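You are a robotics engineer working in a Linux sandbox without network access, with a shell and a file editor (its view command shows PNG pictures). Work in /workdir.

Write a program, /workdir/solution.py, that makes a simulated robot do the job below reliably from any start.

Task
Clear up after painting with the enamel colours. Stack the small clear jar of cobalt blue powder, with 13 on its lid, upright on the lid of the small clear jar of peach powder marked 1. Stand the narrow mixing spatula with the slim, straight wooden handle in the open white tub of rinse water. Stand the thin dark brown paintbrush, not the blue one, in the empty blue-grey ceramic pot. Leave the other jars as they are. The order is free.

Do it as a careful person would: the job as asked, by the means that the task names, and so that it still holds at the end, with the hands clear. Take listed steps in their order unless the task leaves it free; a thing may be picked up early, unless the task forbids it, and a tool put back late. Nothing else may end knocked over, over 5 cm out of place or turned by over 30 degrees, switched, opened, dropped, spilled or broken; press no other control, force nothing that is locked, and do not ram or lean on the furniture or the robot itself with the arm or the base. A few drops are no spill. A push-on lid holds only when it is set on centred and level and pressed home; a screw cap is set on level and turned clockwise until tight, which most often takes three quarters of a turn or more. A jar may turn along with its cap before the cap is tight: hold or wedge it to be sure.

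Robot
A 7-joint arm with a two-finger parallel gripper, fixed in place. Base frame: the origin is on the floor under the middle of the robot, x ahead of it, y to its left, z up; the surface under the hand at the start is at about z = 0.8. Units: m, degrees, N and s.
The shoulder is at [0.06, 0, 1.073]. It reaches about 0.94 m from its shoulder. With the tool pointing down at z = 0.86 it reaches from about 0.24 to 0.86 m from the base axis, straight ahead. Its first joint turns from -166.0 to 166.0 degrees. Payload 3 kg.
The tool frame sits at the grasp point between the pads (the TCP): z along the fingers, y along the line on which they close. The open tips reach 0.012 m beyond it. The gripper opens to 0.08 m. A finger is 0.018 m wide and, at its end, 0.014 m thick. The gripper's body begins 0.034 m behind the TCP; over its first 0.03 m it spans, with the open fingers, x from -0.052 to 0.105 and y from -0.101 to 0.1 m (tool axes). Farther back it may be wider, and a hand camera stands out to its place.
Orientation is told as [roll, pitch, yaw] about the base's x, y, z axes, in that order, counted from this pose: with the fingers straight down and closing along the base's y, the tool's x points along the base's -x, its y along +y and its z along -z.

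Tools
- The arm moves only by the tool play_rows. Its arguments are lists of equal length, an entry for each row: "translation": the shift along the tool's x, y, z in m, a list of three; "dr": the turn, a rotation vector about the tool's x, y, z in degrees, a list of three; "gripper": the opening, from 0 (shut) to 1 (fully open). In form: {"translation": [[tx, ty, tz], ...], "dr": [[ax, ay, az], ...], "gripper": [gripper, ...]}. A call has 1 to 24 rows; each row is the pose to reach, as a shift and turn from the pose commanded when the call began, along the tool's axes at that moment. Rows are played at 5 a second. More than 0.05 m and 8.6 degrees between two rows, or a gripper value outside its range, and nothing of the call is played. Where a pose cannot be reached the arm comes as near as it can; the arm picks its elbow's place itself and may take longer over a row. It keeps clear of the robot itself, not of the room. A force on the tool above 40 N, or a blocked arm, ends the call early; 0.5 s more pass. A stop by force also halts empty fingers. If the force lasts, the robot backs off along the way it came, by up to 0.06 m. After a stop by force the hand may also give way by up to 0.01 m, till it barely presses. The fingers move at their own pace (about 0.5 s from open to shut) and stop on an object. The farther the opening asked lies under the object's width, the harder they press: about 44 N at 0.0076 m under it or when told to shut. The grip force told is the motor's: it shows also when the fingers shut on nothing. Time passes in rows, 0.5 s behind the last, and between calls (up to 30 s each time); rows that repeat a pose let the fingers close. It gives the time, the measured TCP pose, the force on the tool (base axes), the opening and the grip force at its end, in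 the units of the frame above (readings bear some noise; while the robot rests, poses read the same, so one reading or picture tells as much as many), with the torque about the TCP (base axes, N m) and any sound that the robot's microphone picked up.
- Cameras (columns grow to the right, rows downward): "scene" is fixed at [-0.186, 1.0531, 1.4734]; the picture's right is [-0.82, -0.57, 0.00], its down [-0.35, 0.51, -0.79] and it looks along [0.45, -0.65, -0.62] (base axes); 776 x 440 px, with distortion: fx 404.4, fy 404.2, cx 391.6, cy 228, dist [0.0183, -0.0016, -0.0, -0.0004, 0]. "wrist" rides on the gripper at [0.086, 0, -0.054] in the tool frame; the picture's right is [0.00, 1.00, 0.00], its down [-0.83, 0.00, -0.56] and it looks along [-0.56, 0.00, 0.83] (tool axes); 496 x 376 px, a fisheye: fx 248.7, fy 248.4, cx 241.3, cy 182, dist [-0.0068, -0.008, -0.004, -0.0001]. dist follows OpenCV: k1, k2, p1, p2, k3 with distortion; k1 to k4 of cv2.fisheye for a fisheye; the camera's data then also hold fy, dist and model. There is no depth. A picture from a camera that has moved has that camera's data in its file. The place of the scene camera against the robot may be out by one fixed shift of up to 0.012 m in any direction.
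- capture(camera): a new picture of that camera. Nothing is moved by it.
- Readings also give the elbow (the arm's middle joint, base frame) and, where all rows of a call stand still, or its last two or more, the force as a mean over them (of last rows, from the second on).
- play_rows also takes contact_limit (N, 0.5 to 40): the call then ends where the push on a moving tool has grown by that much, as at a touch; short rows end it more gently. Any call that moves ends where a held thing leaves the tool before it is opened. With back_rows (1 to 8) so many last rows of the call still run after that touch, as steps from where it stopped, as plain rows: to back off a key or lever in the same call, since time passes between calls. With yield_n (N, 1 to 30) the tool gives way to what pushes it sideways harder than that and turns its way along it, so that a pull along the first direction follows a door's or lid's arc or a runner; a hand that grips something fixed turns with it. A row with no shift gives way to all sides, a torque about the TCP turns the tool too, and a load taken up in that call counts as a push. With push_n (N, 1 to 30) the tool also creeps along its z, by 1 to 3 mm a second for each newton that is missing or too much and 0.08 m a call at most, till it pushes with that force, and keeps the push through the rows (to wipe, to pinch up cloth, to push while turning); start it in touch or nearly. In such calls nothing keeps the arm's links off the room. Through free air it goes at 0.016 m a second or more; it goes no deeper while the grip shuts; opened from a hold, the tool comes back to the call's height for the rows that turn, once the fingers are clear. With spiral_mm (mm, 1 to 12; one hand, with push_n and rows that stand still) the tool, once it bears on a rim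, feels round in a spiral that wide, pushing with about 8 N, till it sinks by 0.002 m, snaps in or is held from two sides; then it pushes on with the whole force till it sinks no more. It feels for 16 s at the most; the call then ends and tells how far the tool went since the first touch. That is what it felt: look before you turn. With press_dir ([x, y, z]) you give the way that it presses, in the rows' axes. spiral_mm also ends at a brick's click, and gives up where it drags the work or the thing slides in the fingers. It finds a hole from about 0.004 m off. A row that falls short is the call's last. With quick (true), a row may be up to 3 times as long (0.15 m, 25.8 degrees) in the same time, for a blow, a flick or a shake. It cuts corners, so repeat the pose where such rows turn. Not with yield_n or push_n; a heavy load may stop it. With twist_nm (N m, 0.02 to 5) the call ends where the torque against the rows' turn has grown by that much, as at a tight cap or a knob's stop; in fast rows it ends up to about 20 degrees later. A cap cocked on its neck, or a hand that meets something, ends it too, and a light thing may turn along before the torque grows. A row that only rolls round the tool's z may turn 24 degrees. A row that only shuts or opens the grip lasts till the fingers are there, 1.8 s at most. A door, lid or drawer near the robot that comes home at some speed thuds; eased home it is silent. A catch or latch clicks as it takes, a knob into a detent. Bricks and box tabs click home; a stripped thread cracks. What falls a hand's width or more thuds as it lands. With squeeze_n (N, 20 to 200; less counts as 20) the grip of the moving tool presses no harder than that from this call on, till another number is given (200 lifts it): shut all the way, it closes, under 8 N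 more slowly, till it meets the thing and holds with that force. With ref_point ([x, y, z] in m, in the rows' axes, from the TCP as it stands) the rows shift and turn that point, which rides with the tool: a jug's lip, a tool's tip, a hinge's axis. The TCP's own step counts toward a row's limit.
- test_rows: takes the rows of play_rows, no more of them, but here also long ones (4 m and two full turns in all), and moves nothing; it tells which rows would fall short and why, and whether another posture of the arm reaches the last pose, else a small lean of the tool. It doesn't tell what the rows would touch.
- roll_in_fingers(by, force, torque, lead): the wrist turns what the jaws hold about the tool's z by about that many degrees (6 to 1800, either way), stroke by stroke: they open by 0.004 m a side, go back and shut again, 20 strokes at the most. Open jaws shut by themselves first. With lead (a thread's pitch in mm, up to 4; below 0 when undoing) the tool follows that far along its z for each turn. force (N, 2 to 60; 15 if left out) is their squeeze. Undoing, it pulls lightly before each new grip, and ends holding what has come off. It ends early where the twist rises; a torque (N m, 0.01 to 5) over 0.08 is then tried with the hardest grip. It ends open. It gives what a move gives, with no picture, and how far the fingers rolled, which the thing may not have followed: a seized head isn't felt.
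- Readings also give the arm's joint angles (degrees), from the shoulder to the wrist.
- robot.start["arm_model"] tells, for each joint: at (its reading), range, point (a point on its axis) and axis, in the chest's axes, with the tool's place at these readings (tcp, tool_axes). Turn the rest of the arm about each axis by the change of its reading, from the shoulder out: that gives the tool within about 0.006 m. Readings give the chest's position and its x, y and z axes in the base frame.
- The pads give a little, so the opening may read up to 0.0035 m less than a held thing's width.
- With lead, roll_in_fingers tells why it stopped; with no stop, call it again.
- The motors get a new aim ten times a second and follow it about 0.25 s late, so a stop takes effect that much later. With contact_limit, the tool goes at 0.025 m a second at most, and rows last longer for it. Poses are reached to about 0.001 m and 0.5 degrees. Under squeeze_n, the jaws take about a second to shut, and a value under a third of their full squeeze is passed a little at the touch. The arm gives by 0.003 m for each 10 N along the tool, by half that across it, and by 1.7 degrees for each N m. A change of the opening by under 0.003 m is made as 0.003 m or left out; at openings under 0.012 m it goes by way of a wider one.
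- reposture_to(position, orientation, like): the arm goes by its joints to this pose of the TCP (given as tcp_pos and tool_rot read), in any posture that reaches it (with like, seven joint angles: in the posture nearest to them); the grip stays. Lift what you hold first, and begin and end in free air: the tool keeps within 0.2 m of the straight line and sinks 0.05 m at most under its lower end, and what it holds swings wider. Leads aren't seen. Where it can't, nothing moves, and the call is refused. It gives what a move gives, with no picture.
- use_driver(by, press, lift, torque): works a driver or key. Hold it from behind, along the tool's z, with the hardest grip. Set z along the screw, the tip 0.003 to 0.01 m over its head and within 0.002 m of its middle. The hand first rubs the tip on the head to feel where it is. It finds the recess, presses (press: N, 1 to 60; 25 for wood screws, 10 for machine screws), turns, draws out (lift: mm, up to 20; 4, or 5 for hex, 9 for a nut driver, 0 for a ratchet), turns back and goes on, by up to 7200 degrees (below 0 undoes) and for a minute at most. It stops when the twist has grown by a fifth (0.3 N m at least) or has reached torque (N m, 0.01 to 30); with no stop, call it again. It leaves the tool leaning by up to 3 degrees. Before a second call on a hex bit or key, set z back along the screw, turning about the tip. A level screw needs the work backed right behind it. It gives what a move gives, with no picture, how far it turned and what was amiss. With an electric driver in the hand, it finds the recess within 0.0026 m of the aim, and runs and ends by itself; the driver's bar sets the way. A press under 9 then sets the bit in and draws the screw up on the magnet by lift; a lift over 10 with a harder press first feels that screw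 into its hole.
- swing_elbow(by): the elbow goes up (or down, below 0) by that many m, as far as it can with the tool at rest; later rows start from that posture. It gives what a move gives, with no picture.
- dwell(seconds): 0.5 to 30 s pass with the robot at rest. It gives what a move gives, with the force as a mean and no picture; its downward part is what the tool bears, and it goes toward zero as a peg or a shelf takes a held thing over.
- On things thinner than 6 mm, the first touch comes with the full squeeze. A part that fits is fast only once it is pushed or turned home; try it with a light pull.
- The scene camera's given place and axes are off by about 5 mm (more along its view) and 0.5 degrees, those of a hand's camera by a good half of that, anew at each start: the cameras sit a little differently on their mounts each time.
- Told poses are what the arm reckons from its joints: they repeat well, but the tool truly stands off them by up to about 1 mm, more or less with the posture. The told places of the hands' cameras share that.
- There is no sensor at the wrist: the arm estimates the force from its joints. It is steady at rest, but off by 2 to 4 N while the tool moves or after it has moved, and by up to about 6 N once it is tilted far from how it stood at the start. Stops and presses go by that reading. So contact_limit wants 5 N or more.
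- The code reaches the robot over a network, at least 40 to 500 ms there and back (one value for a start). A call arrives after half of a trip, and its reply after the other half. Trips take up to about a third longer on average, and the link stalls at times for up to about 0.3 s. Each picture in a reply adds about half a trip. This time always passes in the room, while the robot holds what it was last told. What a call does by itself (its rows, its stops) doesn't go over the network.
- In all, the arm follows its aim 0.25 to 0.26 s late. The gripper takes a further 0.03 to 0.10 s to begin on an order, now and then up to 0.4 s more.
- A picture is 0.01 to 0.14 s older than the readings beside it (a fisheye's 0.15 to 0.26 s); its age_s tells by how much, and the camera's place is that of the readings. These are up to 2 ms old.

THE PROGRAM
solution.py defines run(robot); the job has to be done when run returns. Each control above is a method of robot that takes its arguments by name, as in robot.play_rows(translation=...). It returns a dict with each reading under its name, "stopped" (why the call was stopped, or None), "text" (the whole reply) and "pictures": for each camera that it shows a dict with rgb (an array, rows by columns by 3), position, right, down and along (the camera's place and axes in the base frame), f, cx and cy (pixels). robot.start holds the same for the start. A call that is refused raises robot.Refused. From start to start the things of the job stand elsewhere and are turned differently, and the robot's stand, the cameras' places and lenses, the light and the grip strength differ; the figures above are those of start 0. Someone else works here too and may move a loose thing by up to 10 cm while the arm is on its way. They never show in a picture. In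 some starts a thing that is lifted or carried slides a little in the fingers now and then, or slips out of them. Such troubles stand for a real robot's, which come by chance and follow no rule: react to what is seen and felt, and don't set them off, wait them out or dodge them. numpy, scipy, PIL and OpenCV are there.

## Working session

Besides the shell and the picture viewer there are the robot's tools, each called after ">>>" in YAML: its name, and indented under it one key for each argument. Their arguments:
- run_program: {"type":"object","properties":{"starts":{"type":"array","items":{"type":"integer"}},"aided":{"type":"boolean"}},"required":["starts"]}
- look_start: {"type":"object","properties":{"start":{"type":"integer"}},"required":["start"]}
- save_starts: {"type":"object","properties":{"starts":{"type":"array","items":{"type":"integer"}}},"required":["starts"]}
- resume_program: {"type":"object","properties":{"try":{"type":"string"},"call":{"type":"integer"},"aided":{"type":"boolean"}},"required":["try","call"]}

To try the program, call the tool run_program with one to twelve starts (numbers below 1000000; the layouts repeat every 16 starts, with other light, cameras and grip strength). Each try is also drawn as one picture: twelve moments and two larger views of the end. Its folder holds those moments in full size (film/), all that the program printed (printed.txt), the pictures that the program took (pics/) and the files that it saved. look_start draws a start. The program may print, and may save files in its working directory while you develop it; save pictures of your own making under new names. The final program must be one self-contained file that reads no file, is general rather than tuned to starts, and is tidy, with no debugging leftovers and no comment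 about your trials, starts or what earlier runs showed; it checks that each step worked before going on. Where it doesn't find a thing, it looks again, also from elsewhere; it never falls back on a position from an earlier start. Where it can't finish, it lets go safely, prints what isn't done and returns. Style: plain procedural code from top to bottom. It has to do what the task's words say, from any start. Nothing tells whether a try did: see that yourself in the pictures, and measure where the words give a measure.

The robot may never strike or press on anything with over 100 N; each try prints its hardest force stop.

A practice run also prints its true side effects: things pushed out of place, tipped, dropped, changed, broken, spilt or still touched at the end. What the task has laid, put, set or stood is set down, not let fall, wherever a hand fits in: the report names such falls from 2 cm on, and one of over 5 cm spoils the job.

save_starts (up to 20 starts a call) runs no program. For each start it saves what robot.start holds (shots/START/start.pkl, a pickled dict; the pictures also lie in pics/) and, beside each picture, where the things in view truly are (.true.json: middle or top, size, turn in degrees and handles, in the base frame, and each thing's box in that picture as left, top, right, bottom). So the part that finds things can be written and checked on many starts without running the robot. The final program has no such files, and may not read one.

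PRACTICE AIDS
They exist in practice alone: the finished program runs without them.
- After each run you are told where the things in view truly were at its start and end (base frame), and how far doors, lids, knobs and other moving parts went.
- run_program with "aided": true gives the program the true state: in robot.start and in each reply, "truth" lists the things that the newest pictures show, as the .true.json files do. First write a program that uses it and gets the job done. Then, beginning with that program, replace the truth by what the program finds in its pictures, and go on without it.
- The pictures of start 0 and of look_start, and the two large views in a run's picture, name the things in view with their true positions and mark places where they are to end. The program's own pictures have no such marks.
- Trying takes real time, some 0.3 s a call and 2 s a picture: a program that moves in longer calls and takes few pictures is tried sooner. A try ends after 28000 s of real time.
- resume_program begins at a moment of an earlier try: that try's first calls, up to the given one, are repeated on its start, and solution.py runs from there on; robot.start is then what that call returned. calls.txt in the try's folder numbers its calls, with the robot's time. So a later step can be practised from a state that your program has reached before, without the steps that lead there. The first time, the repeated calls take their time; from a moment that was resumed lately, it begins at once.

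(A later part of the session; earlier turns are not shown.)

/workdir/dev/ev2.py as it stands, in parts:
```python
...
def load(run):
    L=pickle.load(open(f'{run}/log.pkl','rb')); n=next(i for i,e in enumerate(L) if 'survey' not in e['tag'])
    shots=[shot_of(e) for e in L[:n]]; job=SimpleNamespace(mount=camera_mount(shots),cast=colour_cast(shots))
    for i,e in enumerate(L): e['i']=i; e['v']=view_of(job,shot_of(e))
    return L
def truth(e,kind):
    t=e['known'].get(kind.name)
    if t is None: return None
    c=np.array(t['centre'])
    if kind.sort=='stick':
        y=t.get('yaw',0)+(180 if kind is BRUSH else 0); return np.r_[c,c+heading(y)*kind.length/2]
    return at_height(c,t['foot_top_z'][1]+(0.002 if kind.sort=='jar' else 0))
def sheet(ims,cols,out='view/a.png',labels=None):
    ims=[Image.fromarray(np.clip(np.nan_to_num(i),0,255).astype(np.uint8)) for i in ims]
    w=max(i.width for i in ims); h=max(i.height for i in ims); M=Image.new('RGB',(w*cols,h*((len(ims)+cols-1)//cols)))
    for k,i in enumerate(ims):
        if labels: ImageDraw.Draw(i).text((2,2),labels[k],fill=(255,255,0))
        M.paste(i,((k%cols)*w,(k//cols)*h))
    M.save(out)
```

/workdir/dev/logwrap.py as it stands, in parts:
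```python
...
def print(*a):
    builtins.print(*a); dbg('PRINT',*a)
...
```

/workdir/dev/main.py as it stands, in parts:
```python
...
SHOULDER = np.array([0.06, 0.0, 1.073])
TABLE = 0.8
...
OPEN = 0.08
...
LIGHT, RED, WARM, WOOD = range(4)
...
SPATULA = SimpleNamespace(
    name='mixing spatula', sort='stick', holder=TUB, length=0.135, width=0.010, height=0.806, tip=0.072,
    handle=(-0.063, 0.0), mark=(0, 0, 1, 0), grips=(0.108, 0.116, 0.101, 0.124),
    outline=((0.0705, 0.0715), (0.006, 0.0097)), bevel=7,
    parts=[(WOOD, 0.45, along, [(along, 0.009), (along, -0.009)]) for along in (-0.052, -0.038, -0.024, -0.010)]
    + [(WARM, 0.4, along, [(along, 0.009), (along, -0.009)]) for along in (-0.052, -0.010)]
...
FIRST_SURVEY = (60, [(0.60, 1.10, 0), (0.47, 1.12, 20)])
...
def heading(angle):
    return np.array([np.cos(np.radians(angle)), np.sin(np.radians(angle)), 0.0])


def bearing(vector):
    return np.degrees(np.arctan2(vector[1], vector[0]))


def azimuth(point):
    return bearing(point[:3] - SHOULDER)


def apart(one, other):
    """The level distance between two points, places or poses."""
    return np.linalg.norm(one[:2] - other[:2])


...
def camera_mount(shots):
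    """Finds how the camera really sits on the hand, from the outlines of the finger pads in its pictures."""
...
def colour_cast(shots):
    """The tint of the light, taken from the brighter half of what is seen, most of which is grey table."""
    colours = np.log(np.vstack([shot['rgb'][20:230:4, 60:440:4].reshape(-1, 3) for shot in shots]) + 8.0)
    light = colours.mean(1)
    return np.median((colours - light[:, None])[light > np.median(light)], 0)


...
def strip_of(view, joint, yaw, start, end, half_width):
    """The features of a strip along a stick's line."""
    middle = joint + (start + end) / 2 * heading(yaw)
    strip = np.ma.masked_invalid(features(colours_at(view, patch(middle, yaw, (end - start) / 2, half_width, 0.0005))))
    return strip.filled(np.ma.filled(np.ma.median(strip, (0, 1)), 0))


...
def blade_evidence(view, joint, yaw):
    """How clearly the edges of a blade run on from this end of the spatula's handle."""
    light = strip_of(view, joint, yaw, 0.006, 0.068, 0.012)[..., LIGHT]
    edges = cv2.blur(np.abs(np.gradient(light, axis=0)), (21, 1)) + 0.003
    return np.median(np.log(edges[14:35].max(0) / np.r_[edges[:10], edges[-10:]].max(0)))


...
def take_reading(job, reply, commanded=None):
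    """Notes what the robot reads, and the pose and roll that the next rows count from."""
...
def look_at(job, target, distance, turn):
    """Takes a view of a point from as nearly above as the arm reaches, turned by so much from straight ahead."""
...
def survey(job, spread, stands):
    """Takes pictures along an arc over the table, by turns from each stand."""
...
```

```bash
cd /workdir; cp dev/main.py solution.py; cmp dev/main.py dev/main_v3.py && echo same; for s in 130 131 134 135 139 141; do echo == $s; grep -E "fault|MOVED|PRINT|take_stick \[|take_jar \[|set_jar_down \[|sight_base \[|jar_is_stacked \[" runs/021_start$s/log.txt | cut -c1-135 | uniq | head -24; done
```

```text
same
== 130
      MOVED mixing spatula [0.354, 0.314, 0.804] -90.0 -> [0.376, 0.293, 0.804] -90.0 0
    >> take_stick ['mixing spatula'] None
PRINT fault drop mixing spatula [ 0.648  0.094  0.995 68.673  3.878]
      MOVED mixing spatula [0.635, 0.06, 0.978] -111.0 -> [0.633, 0.057, 0.804] -111.0 0
    >> take_stick ['mixing spatula'] [14.9     0.1136]
    >> take_stick ['mixing spatula'] [14.9     0.1137]
      MOVED mixing spatula [0.823, 0.018, 0.868] -120.0 -> [0.821, 0.021, 0.858] -118.0 56
    >> jar_is_stacked ['cobalt blue powder jar'] False
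PRINT fault drop jar [ 0.549  0.36   0.844 46.     0.   ]
      MOVED cobalt blue powder jar [0.547, 0.358, 0.837] -90.0 -> [0.547, 0.358, 0.829] -90.0 0
    >> take_jar [] [0.003  0.     0.0155]
    >> sight_base [] False
    >> jar_is_stacked ['cobalt blue powder jar'] False
PRINT The peach powder jar was not found.
    >> take_stick ['fine brush'] [15.      0.1314]
      MOVED fine brush [0.458, 0.549, 0.894] 113.0 -> [0.452, 0.558, 0.883] 115.0 63
    >> jar_is_stacked ['cobalt blue powder jar'] False
PRINT The peach powder jar was not found.
PRINT Not done: stack jar 13 on jar 1.
== 131
      MOVED mixing spatula [0.338, 0.337, 0.804] 178.0 -> [0.391, 0.406, 0.804] 170.0 0
    >> take_stick ['mixing spatula'] None
PRINT fault drop mixing spatula [ 0.514  0.219  0.988 23.925  9.28 ]
      MOVED mixing spatula [0.479, 0.203, 0.973] -156.0 -> [0.504, 0.22, 0.825] -88.0 62
    >> take_stick ['mixing spatula'] [15.      0.1132]
      MOVED reading glasses [0.565, -0.45, 0.821] -78.0 -> [0.575, -0.447, 0.821] -70.0 0
      MOVED reading glasses [0.575, -0.447, 0.821] -70.0 -> [0.579, -0.447, 0.821] -70.0 0
    >> take_stick ['mixing spatula'] None
      MOVED reading glasses [0.579, -0.447, 0.821] -70.0 -> [0.587, -0.442, 0.821] -63.0 0
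      MOVED reading glasses [0.587, -0.442, 0.821] -63.0 -> [0.59, -0.441, 0.821] -61.0 0
    >> take_stick ['mixing spatula'] None
    >> jar_is_stacked ['cobalt blue powder jar'] False
PRINT fault drop jar [ 0.558  0.264  0.844 50.     0.   ]
      MOVED cobalt blue powder jar [0.556, 0.263, 0.837] -90.0 -> [0.557, 0.262, 0.809] -93.0 0
      MOVED mixing spatula [0.504, 0.22, 0.825] -88.0 -> [0.497, 0.22, 0.824] -89.0 0
    >> take_jar [] [0.003  0.     0.0155]
    >> sight_base [] True
    >> set_jar_down [] False
    >> jar_is_stacked ['cobalt blue powder jar'] False
    >> take_jar [] [0.003  0.     0.0155]
    >> sight_base [] True
    >> set_jar_down [] True
      MOVED cobalt blue powder jar [0.483, 0.257, 0.837] -93.0 -> [0.481, 0.257, 0.833] -93.0 17
    >> jar_is_stacked ['cobalt blue powder jar'] True
== 134
PRINT fault drop mixing spatula [ 0.489  0.252  0.986 71.475 10.199]
      MOVED mixing spatula [0.48, 0.223, 0.974] -108.0 -> [0.446, 0.226, 0.804] -114.0 180
    >> take_stick ['mixing spatula'] [15.      0.1059]
    >> take_stick ['mixing spatula'] [15.2     0.1134]
      MOVED mixing spatula [0.648, -0.003, 0.869] -122.0 -> [0.651, -0.001, 0.858] -123.0 125
    >> jar_is_stacked ['cobalt blue powder jar'] False
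PRINT fault drop jar [ 0.544  0.309  0.844 46.     0.   ]
      MOVED cobalt blue powder jar [0.542, 0.307, 0.836] -90.0 -> [0.542, 0.307, 0.829] -90.0 0
    >> take_jar [] [0.003  0.     0.0155]
    >> sight_base [] False
    >> jar_is_stacked ['cobalt blue powder jar'] False
PRINT The peach powder jar was not found.
    >> take_stick ['fine brush'] [15.1     0.1313]
      MOVED fine brush [0.404, 0.492, 0.893] 112.0 -> [0.401, 0.504, 0.883] 109.0 59
    >> jar_is_stacked ['cobalt blue powder jar'] False
PRINT The peach powder jar was not found.
PRINT Not done: stack jar 13 on jar 1.
== 135
PRINT fault drop mixing spatula [  0.464   0.144   0.988 -15.622   9.231]
      MOVED mixing spatula [0.414, 0.158, 0.972] 164.0 -> [0.404, 0.161, 0.804] 164.0 0
    >> take_stick ['mixing spatula'] [15.1     0.1294]
    >> take_stick ['mixing spatula'] [15.1     0.1069]
      MOVED mixing spatula [0.585, 0.037, 0.871] -117.0 -> [0.587, 0.039, 0.858] -115.0 56
    >> jar_is_stacked ['cobalt blue powder jar'] False
PRINT fault drop jar [ 0.502  0.359  0.844 46.     0.   ]
      MOVED cobalt blue powder jar [0.5, 0.358, 0.837] -90.0 -> [0.5, 0.358, 0.829] -90.0 0
    >> take_jar [] [0.003  0.     0.0155]
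    >> sight_base [] False
    >> jar_is_stacked ['cobalt blue powder jar'] False
PRINT The peach powder jar was not found.
    >> take_stick ['fine brush'] [15.      0.1314]
      MOVED fine brush [0.432, 0.522, 0.894] 114.0 -> [0.429, 0.533, 0.883] 113.0 59
    >> jar_is_stacked ['cobalt blue powder jar'] False
PRINT The peach powder jar was not found.
PRINT Not done: stack jar 13 on jar 1.
== 139
PRINT fault drop mixing spatula [  0.428   0.441   0.997 114.392   2.533]
      MOVED mixing spatula [0.443, 0.41, 0.978] -66.0 -> [0.508, 0.46, 0.804] 11.0 0
    >> take_stick ['mixing spatula'] [15.1     0.1133]
    >> take_stick ['mixing spatula'] [14.9     0.1216]
      MOVED mixing spatula [0.499, 0.511, 0.868] -71.0 -> [0.499, 0.513, 0.858] -71.0 56
    >> jar_is_stacked ['cobalt blue powder jar'] False
PRINT fault drop jar [ 0.214  0.653  0.844 94.     0.   ]
      MOVED cobalt blue powder jar [0.214, 0.651, 0.837] -45.0 -> [0.214, 0.651, 0.829] -45.0 0
    >> take_jar [] [0.003  0.     0.0155]
    >> sight_base [] True
      MOVED peach powder jar [0.195, 0.629, 0.809] -45.0 -> [0.193, 0.627, 0.809] -45.0 0
    >> set_jar_down [] False
    >> jar_is_stacked ['cobalt blue powder jar'] False
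    >> take_jar [] [0.0015 0.     0.0155]
    >> sight_base [] True
    >> set_jar_down [] True
    >> jar_is_stacked ['cobalt blue powder jar'] True
      MOVED fine brush [0.105, 0.793, 0.826] -18.0 -> [0.196, 0.767, 0.803] -12.0 1
    >> take_stick ['fine brush'] None
      MOVED flower disc [0.341, 0.769, 0.802] -35.0 -> [0.339, 0.766, 0.802] -35.0 2
      MOVED flower disc [0.339, 0.766, 0.802] -35.0 -> [0.336, 0.766, 0.802] -36.0 0
    >> take_stick ['fine brush'] [15.      0.1116]
      MOVED fine brush [0.197, 0.77, 0.972] -19.0 -> [0.108, 0.613, 0.803] 82.0 27
    >> take_stick ['fine brush'] [15.2     0.1512]
== 141
      MOVED mixing spatula [0.329, 0.335, 0.804] 139.0 -> [0.259, 0.402, 0.804] 137.0 0
    >> take_stick ['mixing spatula'] None
PRINT fault drop mixing spatula [ 0.432  0.427  0.993 54.209  5.154]
      MOVED mixing spatula [0.412, 0.398, 0.976] -126.0 -> [0.421, 0.397, 0.819] -118.0 13
    >> take_stick ['mixing spatula'] [15.0001  0.1135]
    >> take_stick ['mixing spatula'] [15.1001  0.1123]
      MOVED mixing spatula [0.56, 0.512, 0.866] -74.0 -> [0.56, 0.516, 0.858] -77.0 56
    >> jar_is_stacked ['cobalt blue powder jar'] False
PRINT fault drop jar [ 0.198  0.64   0.844 92.     0.   ]
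      MOVED cobalt blue powder jar [0.199, 0.638, 0.837] -45.0 -> [0.198, 0.659, 0.819] -39.0 89
    >> take_jar [] [0.003  0.     0.0155]
    >> sight_base [] True
    >> set_jar_down [] False
    >> jar_is_stacked ['cobalt blue powder jar'] False
PRINT The cobalt blue powder jar was not found.
    >> take_stick ['fine brush'] [15.      0.1314]
      MOVED fine brush [-0.008, 0.527, 0.894] 156.0 -> [-0.019, 0.534, 0.883] 154.0 58
    >> jar_is_stacked ['cobalt blue powder jar'] False
PRINT The cobalt blue powder jar was not found.
PRINT Not done: stack jar 13 on jar 1.
```

```bash
cd /workdir; awk '/fault drop mixing/{f=1} f' runs/021_start131/log.txt | grep -E "pic |score|FIND mix" | awk '/pic /{p=$2} /score/{s=$0} /FIND mix/{print p, s, $4,$5,$6}' | cut -c1-110 | head -34; cat > dev/t1.py <<'EOF'
from ev2 import *
L=load('runs/021_start131')
idx=[e['i'] for e in L for n,g,p in e.get('finds',[]) if n=='mixing spatula']
near=[e['i'] for e in L for n,g,p in e.get('finds',[]) if n=='mixing spatula' and e['i']>28 and apart(g,np.array([0.5,0.22]))<0.12]
gl=[e['i'] for e in L for n,g,p in e.get('finds',[]) if n=='mixing spatula' and p is not None and p[1]<-0.3]
print(near,gl)
k=(near[:4]+gl[:4])
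sheet([L[i]['pic']['rgb'] for i in k],4,labels=[str(i) for i in k])
EOF
python3 dev/t1.py
```

```text
34       score 0.26 [ 0.72  -0.164  0.806] 0 None err None
35       score 0.26 [ 0.718 -0.166  0.806] 0 None err None
36       score 0.04 [0.229 0.297 0.806] 214 None err None
37       score 0.50 [0.525 0.214 0.806] 282 None err None
38       score 0.72 [ 0.587 -0.512  0.806] 282 [ 0.5761 -0.4521
39       score 0.82 [ 0.581 -0.454  0.806] 98 [ 0.5821 -0.4501
40       score 0.78 [ 0.574 -0.449  0.806] 100 [ 0.5766 -0.4545
42       score 0.77 [ 0.585 -0.523  0.806] 276 [ 0.5793 -0.4474
45       score 0.73 [ 0.595 -0.453  0.806] 104 [ 0.5942 -0.4494
46       score 0.71 [ 0.594 -0.448  0.806] 108 [ 0.5944 -0.4416
47       score 0.80 [ 0.609 -0.513  0.806] 286 [ 0.5934 -0.4498
49       score 0.77 [ 0.561 -0.45   0.806] 294 [ 0.5615 -0.4535
52       score 0.75 [ 0.596 -0.451  0.806] 104 [ 0.5953 -0.448
53       score 0.59 [ 0.614 -0.51   0.806] 288 None err None
54       score 0.72 [ 0.597 -0.454  0.806] 104 [ 0.5959 -0.45
55       score 0.74 [ 0.591 -0.45   0.806] 106 [ 0.5925 -0.4488
57       score 0.79 [ 0.609 -0.513  0.806] 286 [ 0.6074 -0.5029
60       score 0.74 [ 0.609 -0.507  0.806] 288 [ 0.594 -0.4496
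61       score 0.69 [ 0.593 -0.447  0.806] 108 [ 0.6125 -0.5206
62       score 0.63 [ 0.613 -0.508  0.806] 288 None err None
63       score 0.71 [ 0.588 -0.448  0.806] 104 [ 0.5875 -0.4493
64       score 0.76 [ 0.591 -0.449  0.806] 106 [ 0.592 -0.4488
66       score 0.78 [ 0.536 -0.393  0.806] 114 [ 0.5625 -0.4535
69       score 0.74 [ 0.596 -0.451  0.806] 104 [ 0.595 -0.4496
70       score 0.61 [ 0.612 -0.509  0.806] 286 None err None
71       score 0.77 [ 0.611 -0.512  0.806] 286 [ 0.5962 -0.4504
72       score 0.72 [ 0.609 -0.513  0.806] 286 [ 0.5927 -0.4484
74       score 0.76 [ 0.6   -0.469  0.806] 98 [ 0.6009 -0.4739
77       score 0.75 [ 0.594 -0.451  0.806] 104 [ 0.5931 -0.4515
78       score 0.65 [ 0.613 -0.508  0.806] 288 [ 0.5994 -0.4584
79       score 0.78 [ 0.588 -0.445  0.806] 108 [ 0.5905 -0.4481
81       score 0.77 [ 0.59  -0.447  0.806] 108 [ 0.5925 -0.4508
84       score 0.55 [ 0.611 -0.454  0.806] 110 None err None
85       score 0.71 [ 0.632 -0.496  0.806] 294 [ 0.6071 -0.4344
[] [38, 39, 40, 42, 45, 46, 47, 49, 52, 54, 55, 57, 60, 61, 63, 64, 66, 69, 71, 72, 74, 77, 78, 79, 81, 85, 91, 93, 101, 103, 104, 106, 145, 151, 153, 157, 159, 163, 165, 168, 172, 178, 180, 181, 185, 191, 193, 196, 199, 201, 204, 207, 209, 212, 215, 217, 218, 221, 224, 231, 233, 236, 239, 241, 244]
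```

View /workdir/view/a.png

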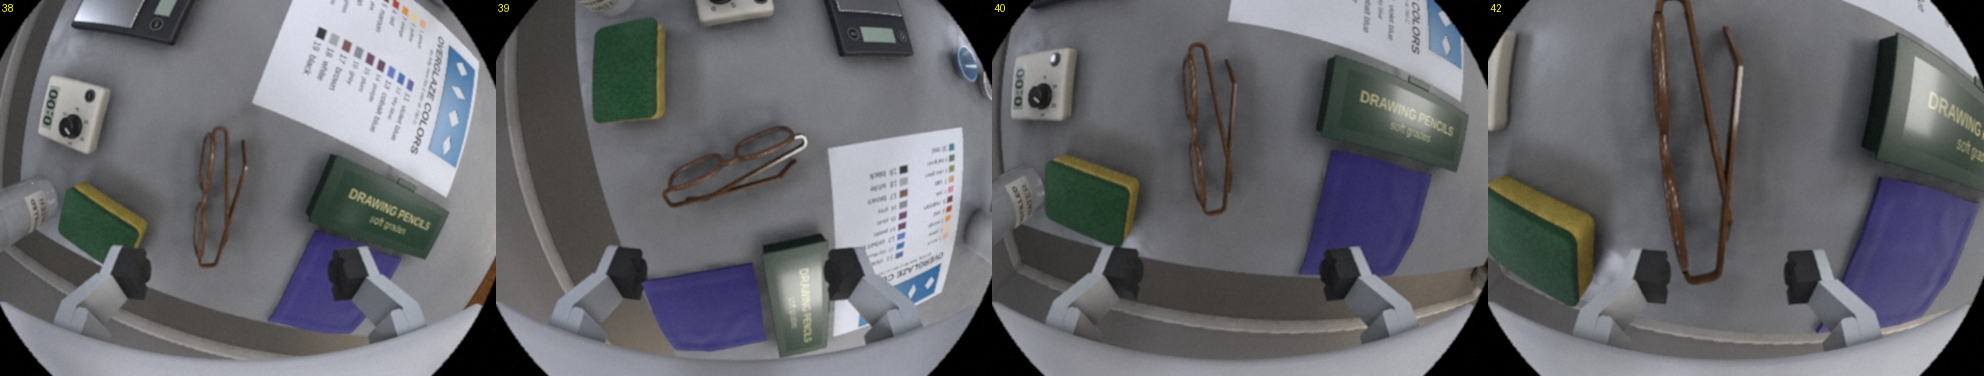

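```bash
cd /workdir; cat > dev/t2.py <<'EOF'
from ev2 import *
rows=[]
for run in sorted(glob.glob('runs/01[3-8]_*')+glob.glob('runs/021_*')):
    try: L=load(run)
    except Exception: continue
    for e in L:
        for n,g,p in e.get('finds',[]):
            if n!='mixing spatula' or p is None: continue
            t=truth(e,SPATULA); ok=apart(p,t)<0.02
            yaw=bearing(p[3:]-p[:3]); joint=p[3:]-SPATULA.tip*heading(yaw)
            s=strip_of(e['v'],joint,yaw,-0.058,-0.005,0.0035)
            tint=np.median(s[...,RED:WOOD],(0,1))
            rows.append((run[5:],e['i'],ok,*tint,np.percentile(s[...,WOOD],20),np.percentile(s[...,WARM],10)/tint[1],blade_evidence(e['v'],joint,yaw),s[...,LIGHT].std()))
    del L
pickle.dump(rows,open('dev/t2.pkl','wb'))
A=np.array([r[2:] for r in rows],float)
np.set_printoptions(precision=2,suppress=True)
for ok in (1,0):
    B=A[A[:,0]==ok][:,1:]; print('true' if ok else 'false',len(B),'RED WARM wood20 warm10rel blade lightstd'); print(np.percentile(B,[0,2,50,98,100],axis=0))
print({r[0] for r in rows if not r[2]})
L=load('runs/021_start131'); t=truth(L[37],SPATULA)
k=[e['i'] for e in L if 36<e['i']<140 and apart(e['v']['at'],t)<0.13][:4]
print(k); sheet([L[i]['pic']['rgb'] for i in k],4,labels=[str(i) for i in k])
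EOF
timeout 570 python3 dev/t2.py
```

```text
true 254 RED WARM wood20 warm10rel blade lightstd
[[0.25 0.52 0.68 0.88 0.   0.03]
 [0.27 0.56 0.71 0.88 0.21 0.04]
 [0.29 0.61 0.91 0.92 1.31 0.08]
 [0.3  0.66 0.96 0.96 2.43 0.15]
 [0.31 0.67 0.98 0.97 2.8  0.18]]
false 65 RED WARM wood20 warm10rel blade lightstd
[[ 0.17  0.28  0.    0.07 -0.15  0.15]
 [ 0.17  0.31  0.    0.09 -0.03  0.18]
 [ 0.19  0.36  0.    0.29  0.71  0.22]
 [ 0.26  0.48  0.02  0.43  1.68  0.31]
 [ 0.27  0.53  0.15  0.64  1.77  0.33]]
{'021_start131'}
[107, 108, 109, 110]
```

View /workdir/view/a.png

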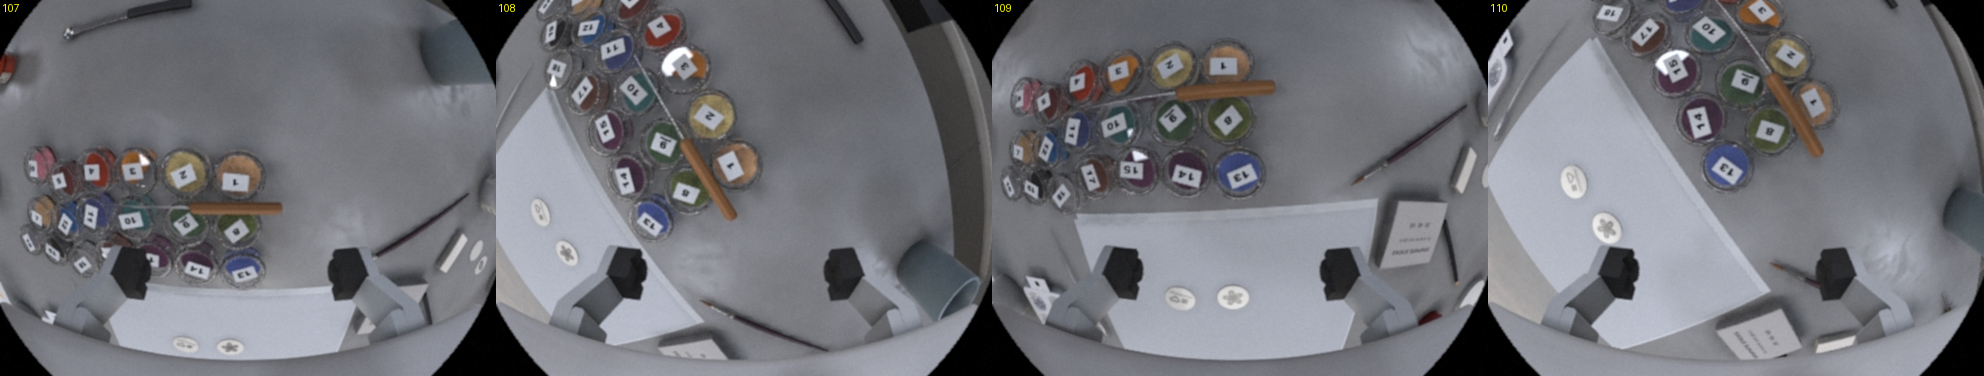

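```bash
cd /workdir; python3 - <<'EOF'
import pickle
L=pickle.load(open('runs/021_start131/log.pkl','rb'))
for n,t in L[-1]['known'].items():
    s=sorted(t['size']) if 'size' in t else None
    if s and s[2]>0.07 and s[1]<0.06: print(n,t['centre'],t['size'])
EOF
cat > dev/probe2.py <<'EOF'

def run(robot):
    job = SimpleNamespace(robot=robot, pose=np.zeros(5), opening=OPEN, places={}, tall={}, blocked=Counter(), unseen=Counter())
    take_reading(job, robot.start)
    scene = robot.start['pictures']['scene']
    watched = scene['position'] + scene['along'] * (TABLE - scene['position'][2]) / scene['along'][2]
    job.aim = np.clip(azimuth(watched), -45, 45)
    shots = survey(job, *FIRST_SURVEY)
    job.mount, job.cast = camera_mount(shots), colour_cast(shots)
    for n,t in sorted(dict(_T).items(), key=lambda x: azimuth(np.array(x[1]['centre']))):
        s=sorted(t['size']); c=np.array(t['centre'])
        if s[2]>0.07 and s[1]<0.06 and c[2]<0.83 and 0.25<apart(c,SHOULDER)<0.95:
            for turn in (-30,30):
                look_at(job,c,0.24,turn); _LOG[-1]['target']=(n,c)
EOF
cat dev/main.py dev/probe2.py dev/logwrap.py dev/logwrap2.py > solution.py; python3 -c "import solution"
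```

```text
mixing spatula [0.497, 0.22, 0.823] [0.135, 0.01, 0.008]
fine brush [0.345, 0.468, 0.883] [0.182, 0.006, 0.006]
reading glasses [0.59, -0.441, 0.821] [0.138, 0.05, 0.041]
pipette [0.684, 0.083, 0.804] [0.152, 0.009, 0.012]
powder spoon [0.35, 0.151, 0.803] [0.128, 0.015, 0.007]
steel burnisher [0.382, 0.649, 0.808] [0.138, 0.026, 0.026]
red enamel sifter [0.489, 0.688, 0.815] [0.107, 0.044, 0.03]
grinding stone [0.445, 0.795, 0.806] [0.15, 0.024, 0.012]
copper plate [0.535, 0.77, 0.801] [0.075, 0.05, 0.001]
graphite pencil [0.684, 0.537, 0.804] [0.15, 0.007, 0.008]
```

>>> run_program:
  starts: [147,152,153]
  aided: true

```text
start 147: the program ran to its end; ended at 37 s after 39 calls; force stops 0; side effects: none; picture: runs/022_start147/film.png
truly, at the start (base frame, m): cobalt blue powder jar middle [0.561, 0.262, 0.809], turned -90.0 degrees; jar lid middle [0.483, 0.257, 0.815], turned -90.0 degrees; mixing spatula middle [0.338, 0.337, 0.804], turned 178.0 degrees; rinse water tub middle [0.729, -0.082, 0.844], turned -171.0 degrees; fine brush middle [0.535, 0.436, 0.803], turned -63.0 degrees; brush pot middle [0.356, 0.449, 0.842], turned -56.0 degrees; steel burnisher middle [0.382, 0.649, 0.808], turned -80.0 degrees
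truly, at the end (base frame, m): cobalt blue powder jar middle [0.561, 0.262, 0.809], turned -90.0 degrees; jar lid middle [0.483, 0.257, 0.815], turned -90.0 degrees; mixing spatula middle [0.338, 0.337, 0.804], turned 178.0 degrees; rinse water tub middle [0.729, -0.082, 0.844], turned -171.0 degrees; fine brush middle [0.535, 0.436, 0.803], turned -63.0 degrees; brush pot middle [0.356, 0.449, 0.842], turned -56.0 degrees; steel burnisher middle [0.382, 0.649, 0.808], turned -80.0 degrees
truly, parts that move: scale power key slides from 0 (shut) to 2 (open) mm: -0 at the start, -0 to -0 on the way, -0 at the end; scale tare key slides from 0 (shut) to 2 (open) mm: -0 at the start, -0 to -0 on the way, -0 at the end; timer start key slides from 0 (shut) to 2 (open) mm: -0 at the start, -0 to -0 on the way, -0 at the end; timer dial turns from 0 (shut) to 300 (open) degrees: 0 at the start, 0 to 0 on the way, 0 at the end; pencil tin lid turns from 0 (shut) to 110 (open) degrees: -0 at the start, -0 to -0 on the way, -0 at the end; pipette bulb slides from 0 (shut) to 3 (open) mm: -0 at the start, -0 to -0 on the way, -0 at the end
Traceback (most recent call last):
  File "solution.py", line 1017, in run
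    try: _run(_Proxy(robot))
         ~~~~^^^^^^^^^^^^^^^
  File "solution.py", line 969, in run
    s=sorted(t['size']); c=np.array(t['centre'])
             ~^^^^^^^^
KeyError: 'size'

start 152: the program ran to its end; ended at 40 s after 39 calls; force stops 0; side effects: none; picture: runs/022_start152/film.png
truly, at the start (base frame, m): jar lid middle [0.16, 0.594, 0.815], turned -45.0 degrees; mixing spatula middle [0.12, 0.4, 0.804], turned -47.0 degrees; rinse water tub middle [0.464, 0.468, 0.844], turned 151.0 degrees; fine brush middle [0.07, 0.757, 0.803], turned -18.0 degrees; brush pot middle [-0.017, 0.699, 0.842], turned 37.0 degrees; powder spoon middle [0.14, 0.425, 0.803], turned -41.0 degrees
truly, at the end (base frame, m): cobalt blue powder jar middle [0.212, 0.653, 0.809], turned -45.0 degrees; jar lid middle [0.16, 0.594, 0.815], turned -45.0 degrees; mixing spatula middle [0.12, 0.4, 0.804], turned -47.0 degrees; rinse water tub middle [0.464, 0.468, 0.844], turned 151.0 degrees; fine brush middle [0.07, 0.757, 0.803], turned -18.0 degrees; brush pot middle [-0.017, 0.699, 0.842], turned 37.0 degrees; clear flux jar lid middle [-0.053, 0.817, 0.839], turned -45.0 degrees; clear flux jar middle [-0.053, 0.817, 0.821], turned -45.0 degrees; peach powder jar middle [0.16, 0.594, 0.809], turned -45.0 degrees; powder spoon middle [0.14, 0.425, 0.803], turned -41.0 degrees; steel burnisher middle [-0.189, 0.799, 0.808], turned -35.0 degrees; jar lid middle [0.187, 0.565, 0.815], turned -45.0 degrees; jar lid middle [0.187, 0.621, 0.815], turned -45.0 degrees; yellow powder jar middle [0.187, 0.565, 0.809], turned -45.0 degrees; eraser middle [0.037, 0.832, 0.805], turned 17.0 degrees; olive green powder jar middle [0.187, 0.621,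 0.809], turned -45.0 degrees
truly, parts that move: timer dial turns from 0 (shut) to 300 (open) degrees: 0 at the start, 0 to 0 on the way, 0 at the end; timer start key slides from 0 (shut) to 2 (open) mm: -0 at the start, -0 to -0 on the way, -0 at the end; scale power key slides from 0 (shut) to 2 (open) mm: -0 at the start, -0 to -0 on the way, -0 at the end; scale tare key slides from 0 (shut) to 2 (open) mm: -0 at the start, -0 to -0 on the way, -0 at the end; pencil tin lid turns from 0 (shut) to 110 (open) degrees: -0 at the start, -0 to -0 on the way, -0 at the end
Traceback (most recent call last):
  File "solution.py", line 1017, in run
    try: _run(_Proxy(robot))
         ~~~~^^^^^^^^^^^^^^^
  File "solution.py", line 969, in run
    s=sorted(t['size']); c=np.array(t['centre'])
             ~^^^^^^^^
KeyError: 'size'

start 153: the program ran to its end; ended at 38 s after 39 calls; force stops 0; side effects: none; picture: runs/022_start153/film.png
truly, at the start (base frame, m): cobalt blue powder jar middle [0.611, 0.262, 0.809], turned -90.0 degrees; jar lid middle [0.533, 0.257, 0.815], turned -90.0 degrees; mixing spatula middle [0.368, 0.147, 0.804], turned -92.0 degrees; rinse water tub middle [0.767, -0.088, 0.844], turned 140.0 degrees; fine brush middle [0.585, 0.436, 0.803], turned -63.0 degrees; brush pot middle [0.431, 0.461, 0.842], turned 66.0 degrees; jar lid middle [0.528, 0.066, 0.815], turned -90.0 degrees; jar lid middle [0.577, 0.059, 0.815], turned -90.0 degrees; jar lid middle [0.541, 0.103, 0.815], turned -90.0 degrees; jar lid middle [0.58, 0.098, 0.815], turned -90.0 degrees; jar lid middle [0.614, 0.071, 0.815], turned -90.0 degrees; jar lid middle [0.61, 0.031, 0.815], turned -90.0 degrees; jar lid middle [0.569, 0.134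, 0.815], turned -90.0 degrees; jar lid middle [0.531, 0.14, 0.815], turned -90.0 degrees; jar lid middle [0.621, 0.11, 0.815], turned -90.0 degrees; pink powder jar middle [0.528, 0.066, 0.809], turned -90.0 degrees
truly, at the end (base frame, m): cobalt blue powder jar middle [0.611, 0.262, 0.809], turned -90.0 degrees; jar lid middle [0.533, 0.257, 0.815], turned -90.0 degrees; mixing spatula middle [0.368, 0.147, 0.804], turned -92.0 degrees; rinse water tub middle [0.767, -0.088, 0.844], turned 140.0 degrees; fine brush middle [0.585, 0.436, 0.803], turned -63.0 degrees; brush pot middle [0.431, 0.461, 0.842], turned 66.0 degrees; steel burnisher middle [0.432, 0.649, 0.808], turned -80.0 degrees; clear flux jar lid middle [0.54, 0.565, 0.839], turned -90.0 degrees; clear flux jar middle [0.54, 0.565, 0.821], turned -90.0 degrees
truly, parts that move: timer dial turns from 0 (shut) to 300 (open) degrees: 0 at the start, 0 to 0 on the way, 0 at the end; timer start key slides from 0 (shut) to 2 (open) mm: -0 at the start, -0 to -0 on the way, -0 at the end; scale power key slides from 0 (shut) to 2 (open) mm: -0 at the start, -0 to -0 on the way, -0 at the end; scale tare key slides from 0 (shut) to 2 (open) mm: -0 at the start, -0 to -0 on the way, -0 at the end; sprayer button slides from 0 (shut) to 4 (open) mm: -0 at the start, -0 to -0 on the way, -0 at the end
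Traceback (most recent call last):
  File "solution.py", line 1017, in run
    try: _run(_Proxy(robot))
         ~~~~^^^^^^^^^^^^^^^
  File "solution.py", line 969, in run
    s=sorted(t['size']); c=np.array(t['centre'])
             ~^^^^^^^^
KeyError: 'size'
```

```bash
cd /workdir; sed -i "s/s=sorted(t\['size'\]); c=/s=sorted(t.get('size',[0,0,0])); c=/; s/if s\[2\]>0.07 and s\[1\]<0.06 and c\[2\]<0.83/if len(s)==3 and s[2]>0.07 and s[1]<0.06 and c[2]<0.83/" dev/probe2.py; cat dev/main.py dev/probe2.py dev/logwrap.py dev/logwrap2.py > solution.py; python3 -c "import solution"
```

```text
(no output)
```

>>> run_program:
  starts: [147,152,153]
  aided: true

```text
start 147: the program ran to its end; ended at 114 s after 89 calls; force stops 0; side effects: none; picture: runs/023_start147/film.png
truly, at the start (base frame, m): cobalt blue powder jar middle [0.561, 0.262, 0.809], turned -90.0 degrees; jar lid middle [0.483, 0.257, 0.815], turned -90.0 degrees; mixing spatula middle [0.338, 0.337, 0.804], turned 178.0 degrees; rinse water tub middle [0.729, -0.082, 0.844], turned -171.0 degrees; fine brush middle [0.535, 0.436, 0.803], turned -63.0 degrees; brush pot middle [0.356, 0.449, 0.842], turned -56.0 degrees; steel burnisher middle [0.382, 0.649, 0.808], turned -80.0 degrees
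truly, at the end (base frame, m): cobalt blue powder jar middle [0.561, 0.262, 0.809], turned -90.0 degrees; jar lid middle [0.483, 0.257, 0.815], turned -90.0 degrees; mixing spatula middle [0.338, 0.337, 0.804], turned 178.0 degrees; rinse water tub middle [0.729, -0.082, 0.844], turned -171.0 degrees; fine brush middle [0.535, 0.436, 0.803], turned -63.0 degrees; brush pot middle [0.356, 0.449, 0.842], turned -56.0 degrees; red enamel sifter middle [0.489, 0.688, 0.815], turned 145.0 degrees; steel burnisher middle [0.382, 0.649, 0.808], turned -80.0 degrees; grinding stone middle [0.445, 0.795, 0.806], turned -70.0 degrees; copper plate middle [0.535, 0.77, 0.801], turned -82.0 degrees; clear flux jar lid middle [0.49, 0.565, 0.839], turned -90.0 degrees; clear flux jar middle [0.49, 0.565, 0.821], turned -90.0 degrees; binder sprayer middle [0.65, 0.756, 0.881], turned -90.0 degrees; blank white disc middle [0.575, 0.585, 0.801], turned -90.0 degrees; leaf disc middle [0.605, 0.622, 0.801], turned -50.0 degrees; warming plate plug middle [0.372, 0.94, 0.878], turned 90.0 degrees
truly, parts that move: scale power key slides from 0 (shut) to 2 (open) mm: -0 at the start, -0 to -0 on the way, -0 at the end; scale tare key slides from 0 (shut) to 2 (open) mm: -0 at the start, -0 to -0 on the way, -0 at the end; timer start key slides from 0 (shut) to 2 (open) mm: -0 at the start, -0 to -0 on the way, -0 at the end; timer dial turns from 0 (shut) to 300 (open) degrees: 0 at the start, 0 to 0 on the way, 0 at the end; pencil tin lid turns from 0 (shut) to 110 (open) degrees: -0 at the start, -0 to -0 on the way, -0 at the end; pipette bulb slides from 0 (shut) to 3 (open) mm: -0 at the start, -0 to -0 on the way, -0 at the end; sprayer button slides from 0 (shut) to 4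 (open) mm: -0 at the start, -0 to -0 on the way, -0 at the end

start 152: the program ran to its end; ended at 82 s after 66 calls; force stops 0; side effects: none; picture: runs/023_start152/film.png
truly, at the start (base frame, m): jar lid middle [0.16, 0.594, 0.815], turned -45.0 degrees; mixing spatula middle [0.12, 0.4, 0.804], turned -47.0 degrees; rinse water tub middle [0.464, 0.468, 0.844], turned 151.0 degrees; fine brush middle [0.07, 0.757, 0.803], turned -18.0 degrees; brush pot middle [-0.017, 0.699, 0.842], turned 37.0 degrees; powder spoon middle [0.14, 0.425, 0.803], turned -41.0 degrees
truly, at the end (base frame, m): jar lid middle [0.16, 0.594, 0.815], turned -45.0 degrees; mixing spatula middle [0.12, 0.4, 0.804], turned -47.0 degrees; rinse water tub middle [0.464, 0.468, 0.844], turned 151.0 degrees; fine brush middle [0.07, 0.757, 0.803], turned -18.0 degrees; brush pot middle [-0.017, 0.699, 0.842], turned 37.0 degrees; clear flux jar lid middle [-0.053, 0.817, 0.839], turned -45.0 degrees; steel burnisher middle [-0.189, 0.799, 0.808], turned -35.0 degrees; clear flux jar middle [-0.053, 0.817, 0.821], turned -45.0 degrees; red enamel sifter middle [-0.141, 0.903, 0.815], turned -170.0 degrees; blank white disc middle [-0.007, 0.891, 0.801], turned -45.0 degrees; eraser middle [0.037, 0.832, 0.805], turned 17.0 degrees; grinding stone middle [-0.247, 0.948, 0.806], turned -25.0 degrees; leaf disc middle [-0.012, 0.938, 0.801], turned -5.0 degrees; copper plate middle [-0.166, 0.993, 0.801], turned -37.0 degrees; sprayer button middle [-0.053, 1.043, 0.966], slid to -0.0 (shut 0.0, open 0.004); graphite box lid middle [0.136, 0.822, 0.809], turned -51.0 degrees
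truly, parts that move: timer dial turns from 0 (shut) to 300 (open) degrees: 0 at the start, 0 to 0 on the way, 0 at the end; timer start key slides from 0 (shut) to 2 (open) mm: -0 at the start, -0 to -0 on the way, -0 at the end; scale power key slides from 0 (shut) to 2 (open) mm: -0 at the start, -0 to -0 on the way, -0 at the end; scale tare key slides from 0 (shut) to 2 (open) mm: -0 at the start, -0 to -0 on the way, -0 at the end; pencil tin lid turns from 0 (shut) to 110 (open) degrees: -0 at the start, -0 to -0 on the way, -0 at the end; sprayer button slides from 0 (shut) to 4 (open) mm: -0 at the start, -0 to -0 on the way, -0 at the end

start 153: the program ran to its end; ended at 87 s after 70 calls; force stops 0; side effects: none; picture: runs/023_start153/film.png
truly, at the start (base frame, m): cobalt blue powder jar middle [0.611, 0.262, 0.809], turned -90.0 degrees; jar lid middle [0.533, 0.257, 0.815], turned -90.0 degrees; mixing spatula middle [0.368, 0.147, 0.804], turned -92.0 degrees; rinse water tub middle [0.767, -0.088, 0.844], turned 140.0 degrees; fine brush middle [0.585, 0.436, 0.803], turned -63.0 degrees; brush pot middle [0.431, 0.461, 0.842], turned 66.0 degrees; jar lid middle [0.528, 0.066, 0.815], turned -90.0 degrees; jar lid middle [0.577, 0.059, 0.815], turned -90.0 degrees; jar lid middle [0.541, 0.103, 0.815], turned -90.0 degrees; jar lid middle [0.58, 0.098, 0.815], turned -90.0 degrees; jar lid middle [0.614, 0.071, 0.815], turned -90.0 degrees; jar lid middle [0.61, 0.031, 0.815], turned -90.0 degrees; jar lid middle [0.569, 0.134, 0.815], turned -90.0 degrees; jar lid middle [0.531, 0.14, 0.815], turned -90.0 degrees; jar lid middle [0.621, 0.11, 0.815], turned -90.0 degrees; pink powder jar middle [0.528, 0.066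, 0.809], turned -90.0 degrees
truly, at the end (base frame, m): cobalt blue powder jar middle [0.611, 0.262, 0.809], turned -90.0 degrees; jar lid middle [0.533, 0.257, 0.815], turned -90.0 degrees; mixing spatula middle [0.368, 0.147, 0.804], turned -92.0 degrees; rinse water tub middle [0.767, -0.088, 0.844], turned 140.0 degrees; fine brush middle [0.585, 0.436, 0.803], turned -63.0 degrees; brush pot middle [0.431, 0.461, 0.842], turned 66.0 degrees; steel burnisher middle [0.432, 0.649, 0.808], turned -80.0 degrees; clear flux jar lid middle [0.54, 0.565, 0.839], turned -90.0 degrees; clear flux jar middle [0.54, 0.565, 0.821], turned -90.0 degrees; red enamel sifter middle [0.539, 0.688, 0.815], turned 145.0 degrees; grinding stone middle [0.495, 0.795, 0.806], turned -70.0 degrees; blank white disc middle [0.625, 0.585, 0.801], turned -90.0 degrees; copper plate middle [0.585, 0.77, 0.801], turned -82.0 degrees; eraser middle [0.615, 0.512, 0.805], turned -28.0 degrees; leaf disc middle [0.655, 0.622, 0.801], turned -50.0 degrees; sprayer button middle [0.7, 0.725, 0.966], slid to -0.0 (shut 0.0, open 0.004)
truly, parts that move: timer dial turns from 0 (shut) to 300 (open) degrees: 0 at the start, 0 to 0 on the way, 0 at the end; timer start key slides from 0 (shut) to 2 (open) mm: -0 at the start, -0 to -0 on the way, -0 at the end; scale power key slides from 0 (shut) to 2 (open) mm: -0 at the start, -0 to -0 on the way, -0 at the end; scale tare key slides from 0 (shut) to 2 (open) mm: -0 at the start, -0 to -0 on the way, -0 at the end; sprayer button slides from 0 (shut) to 4 (open) mm: -0 at the start, -0 to -0 on the way, -0 at the end; pencil tin lid turns from 0 (shut) to 110 (open) degrees: -0 at the start, -0 to -0 on the way, -0 at the end
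```

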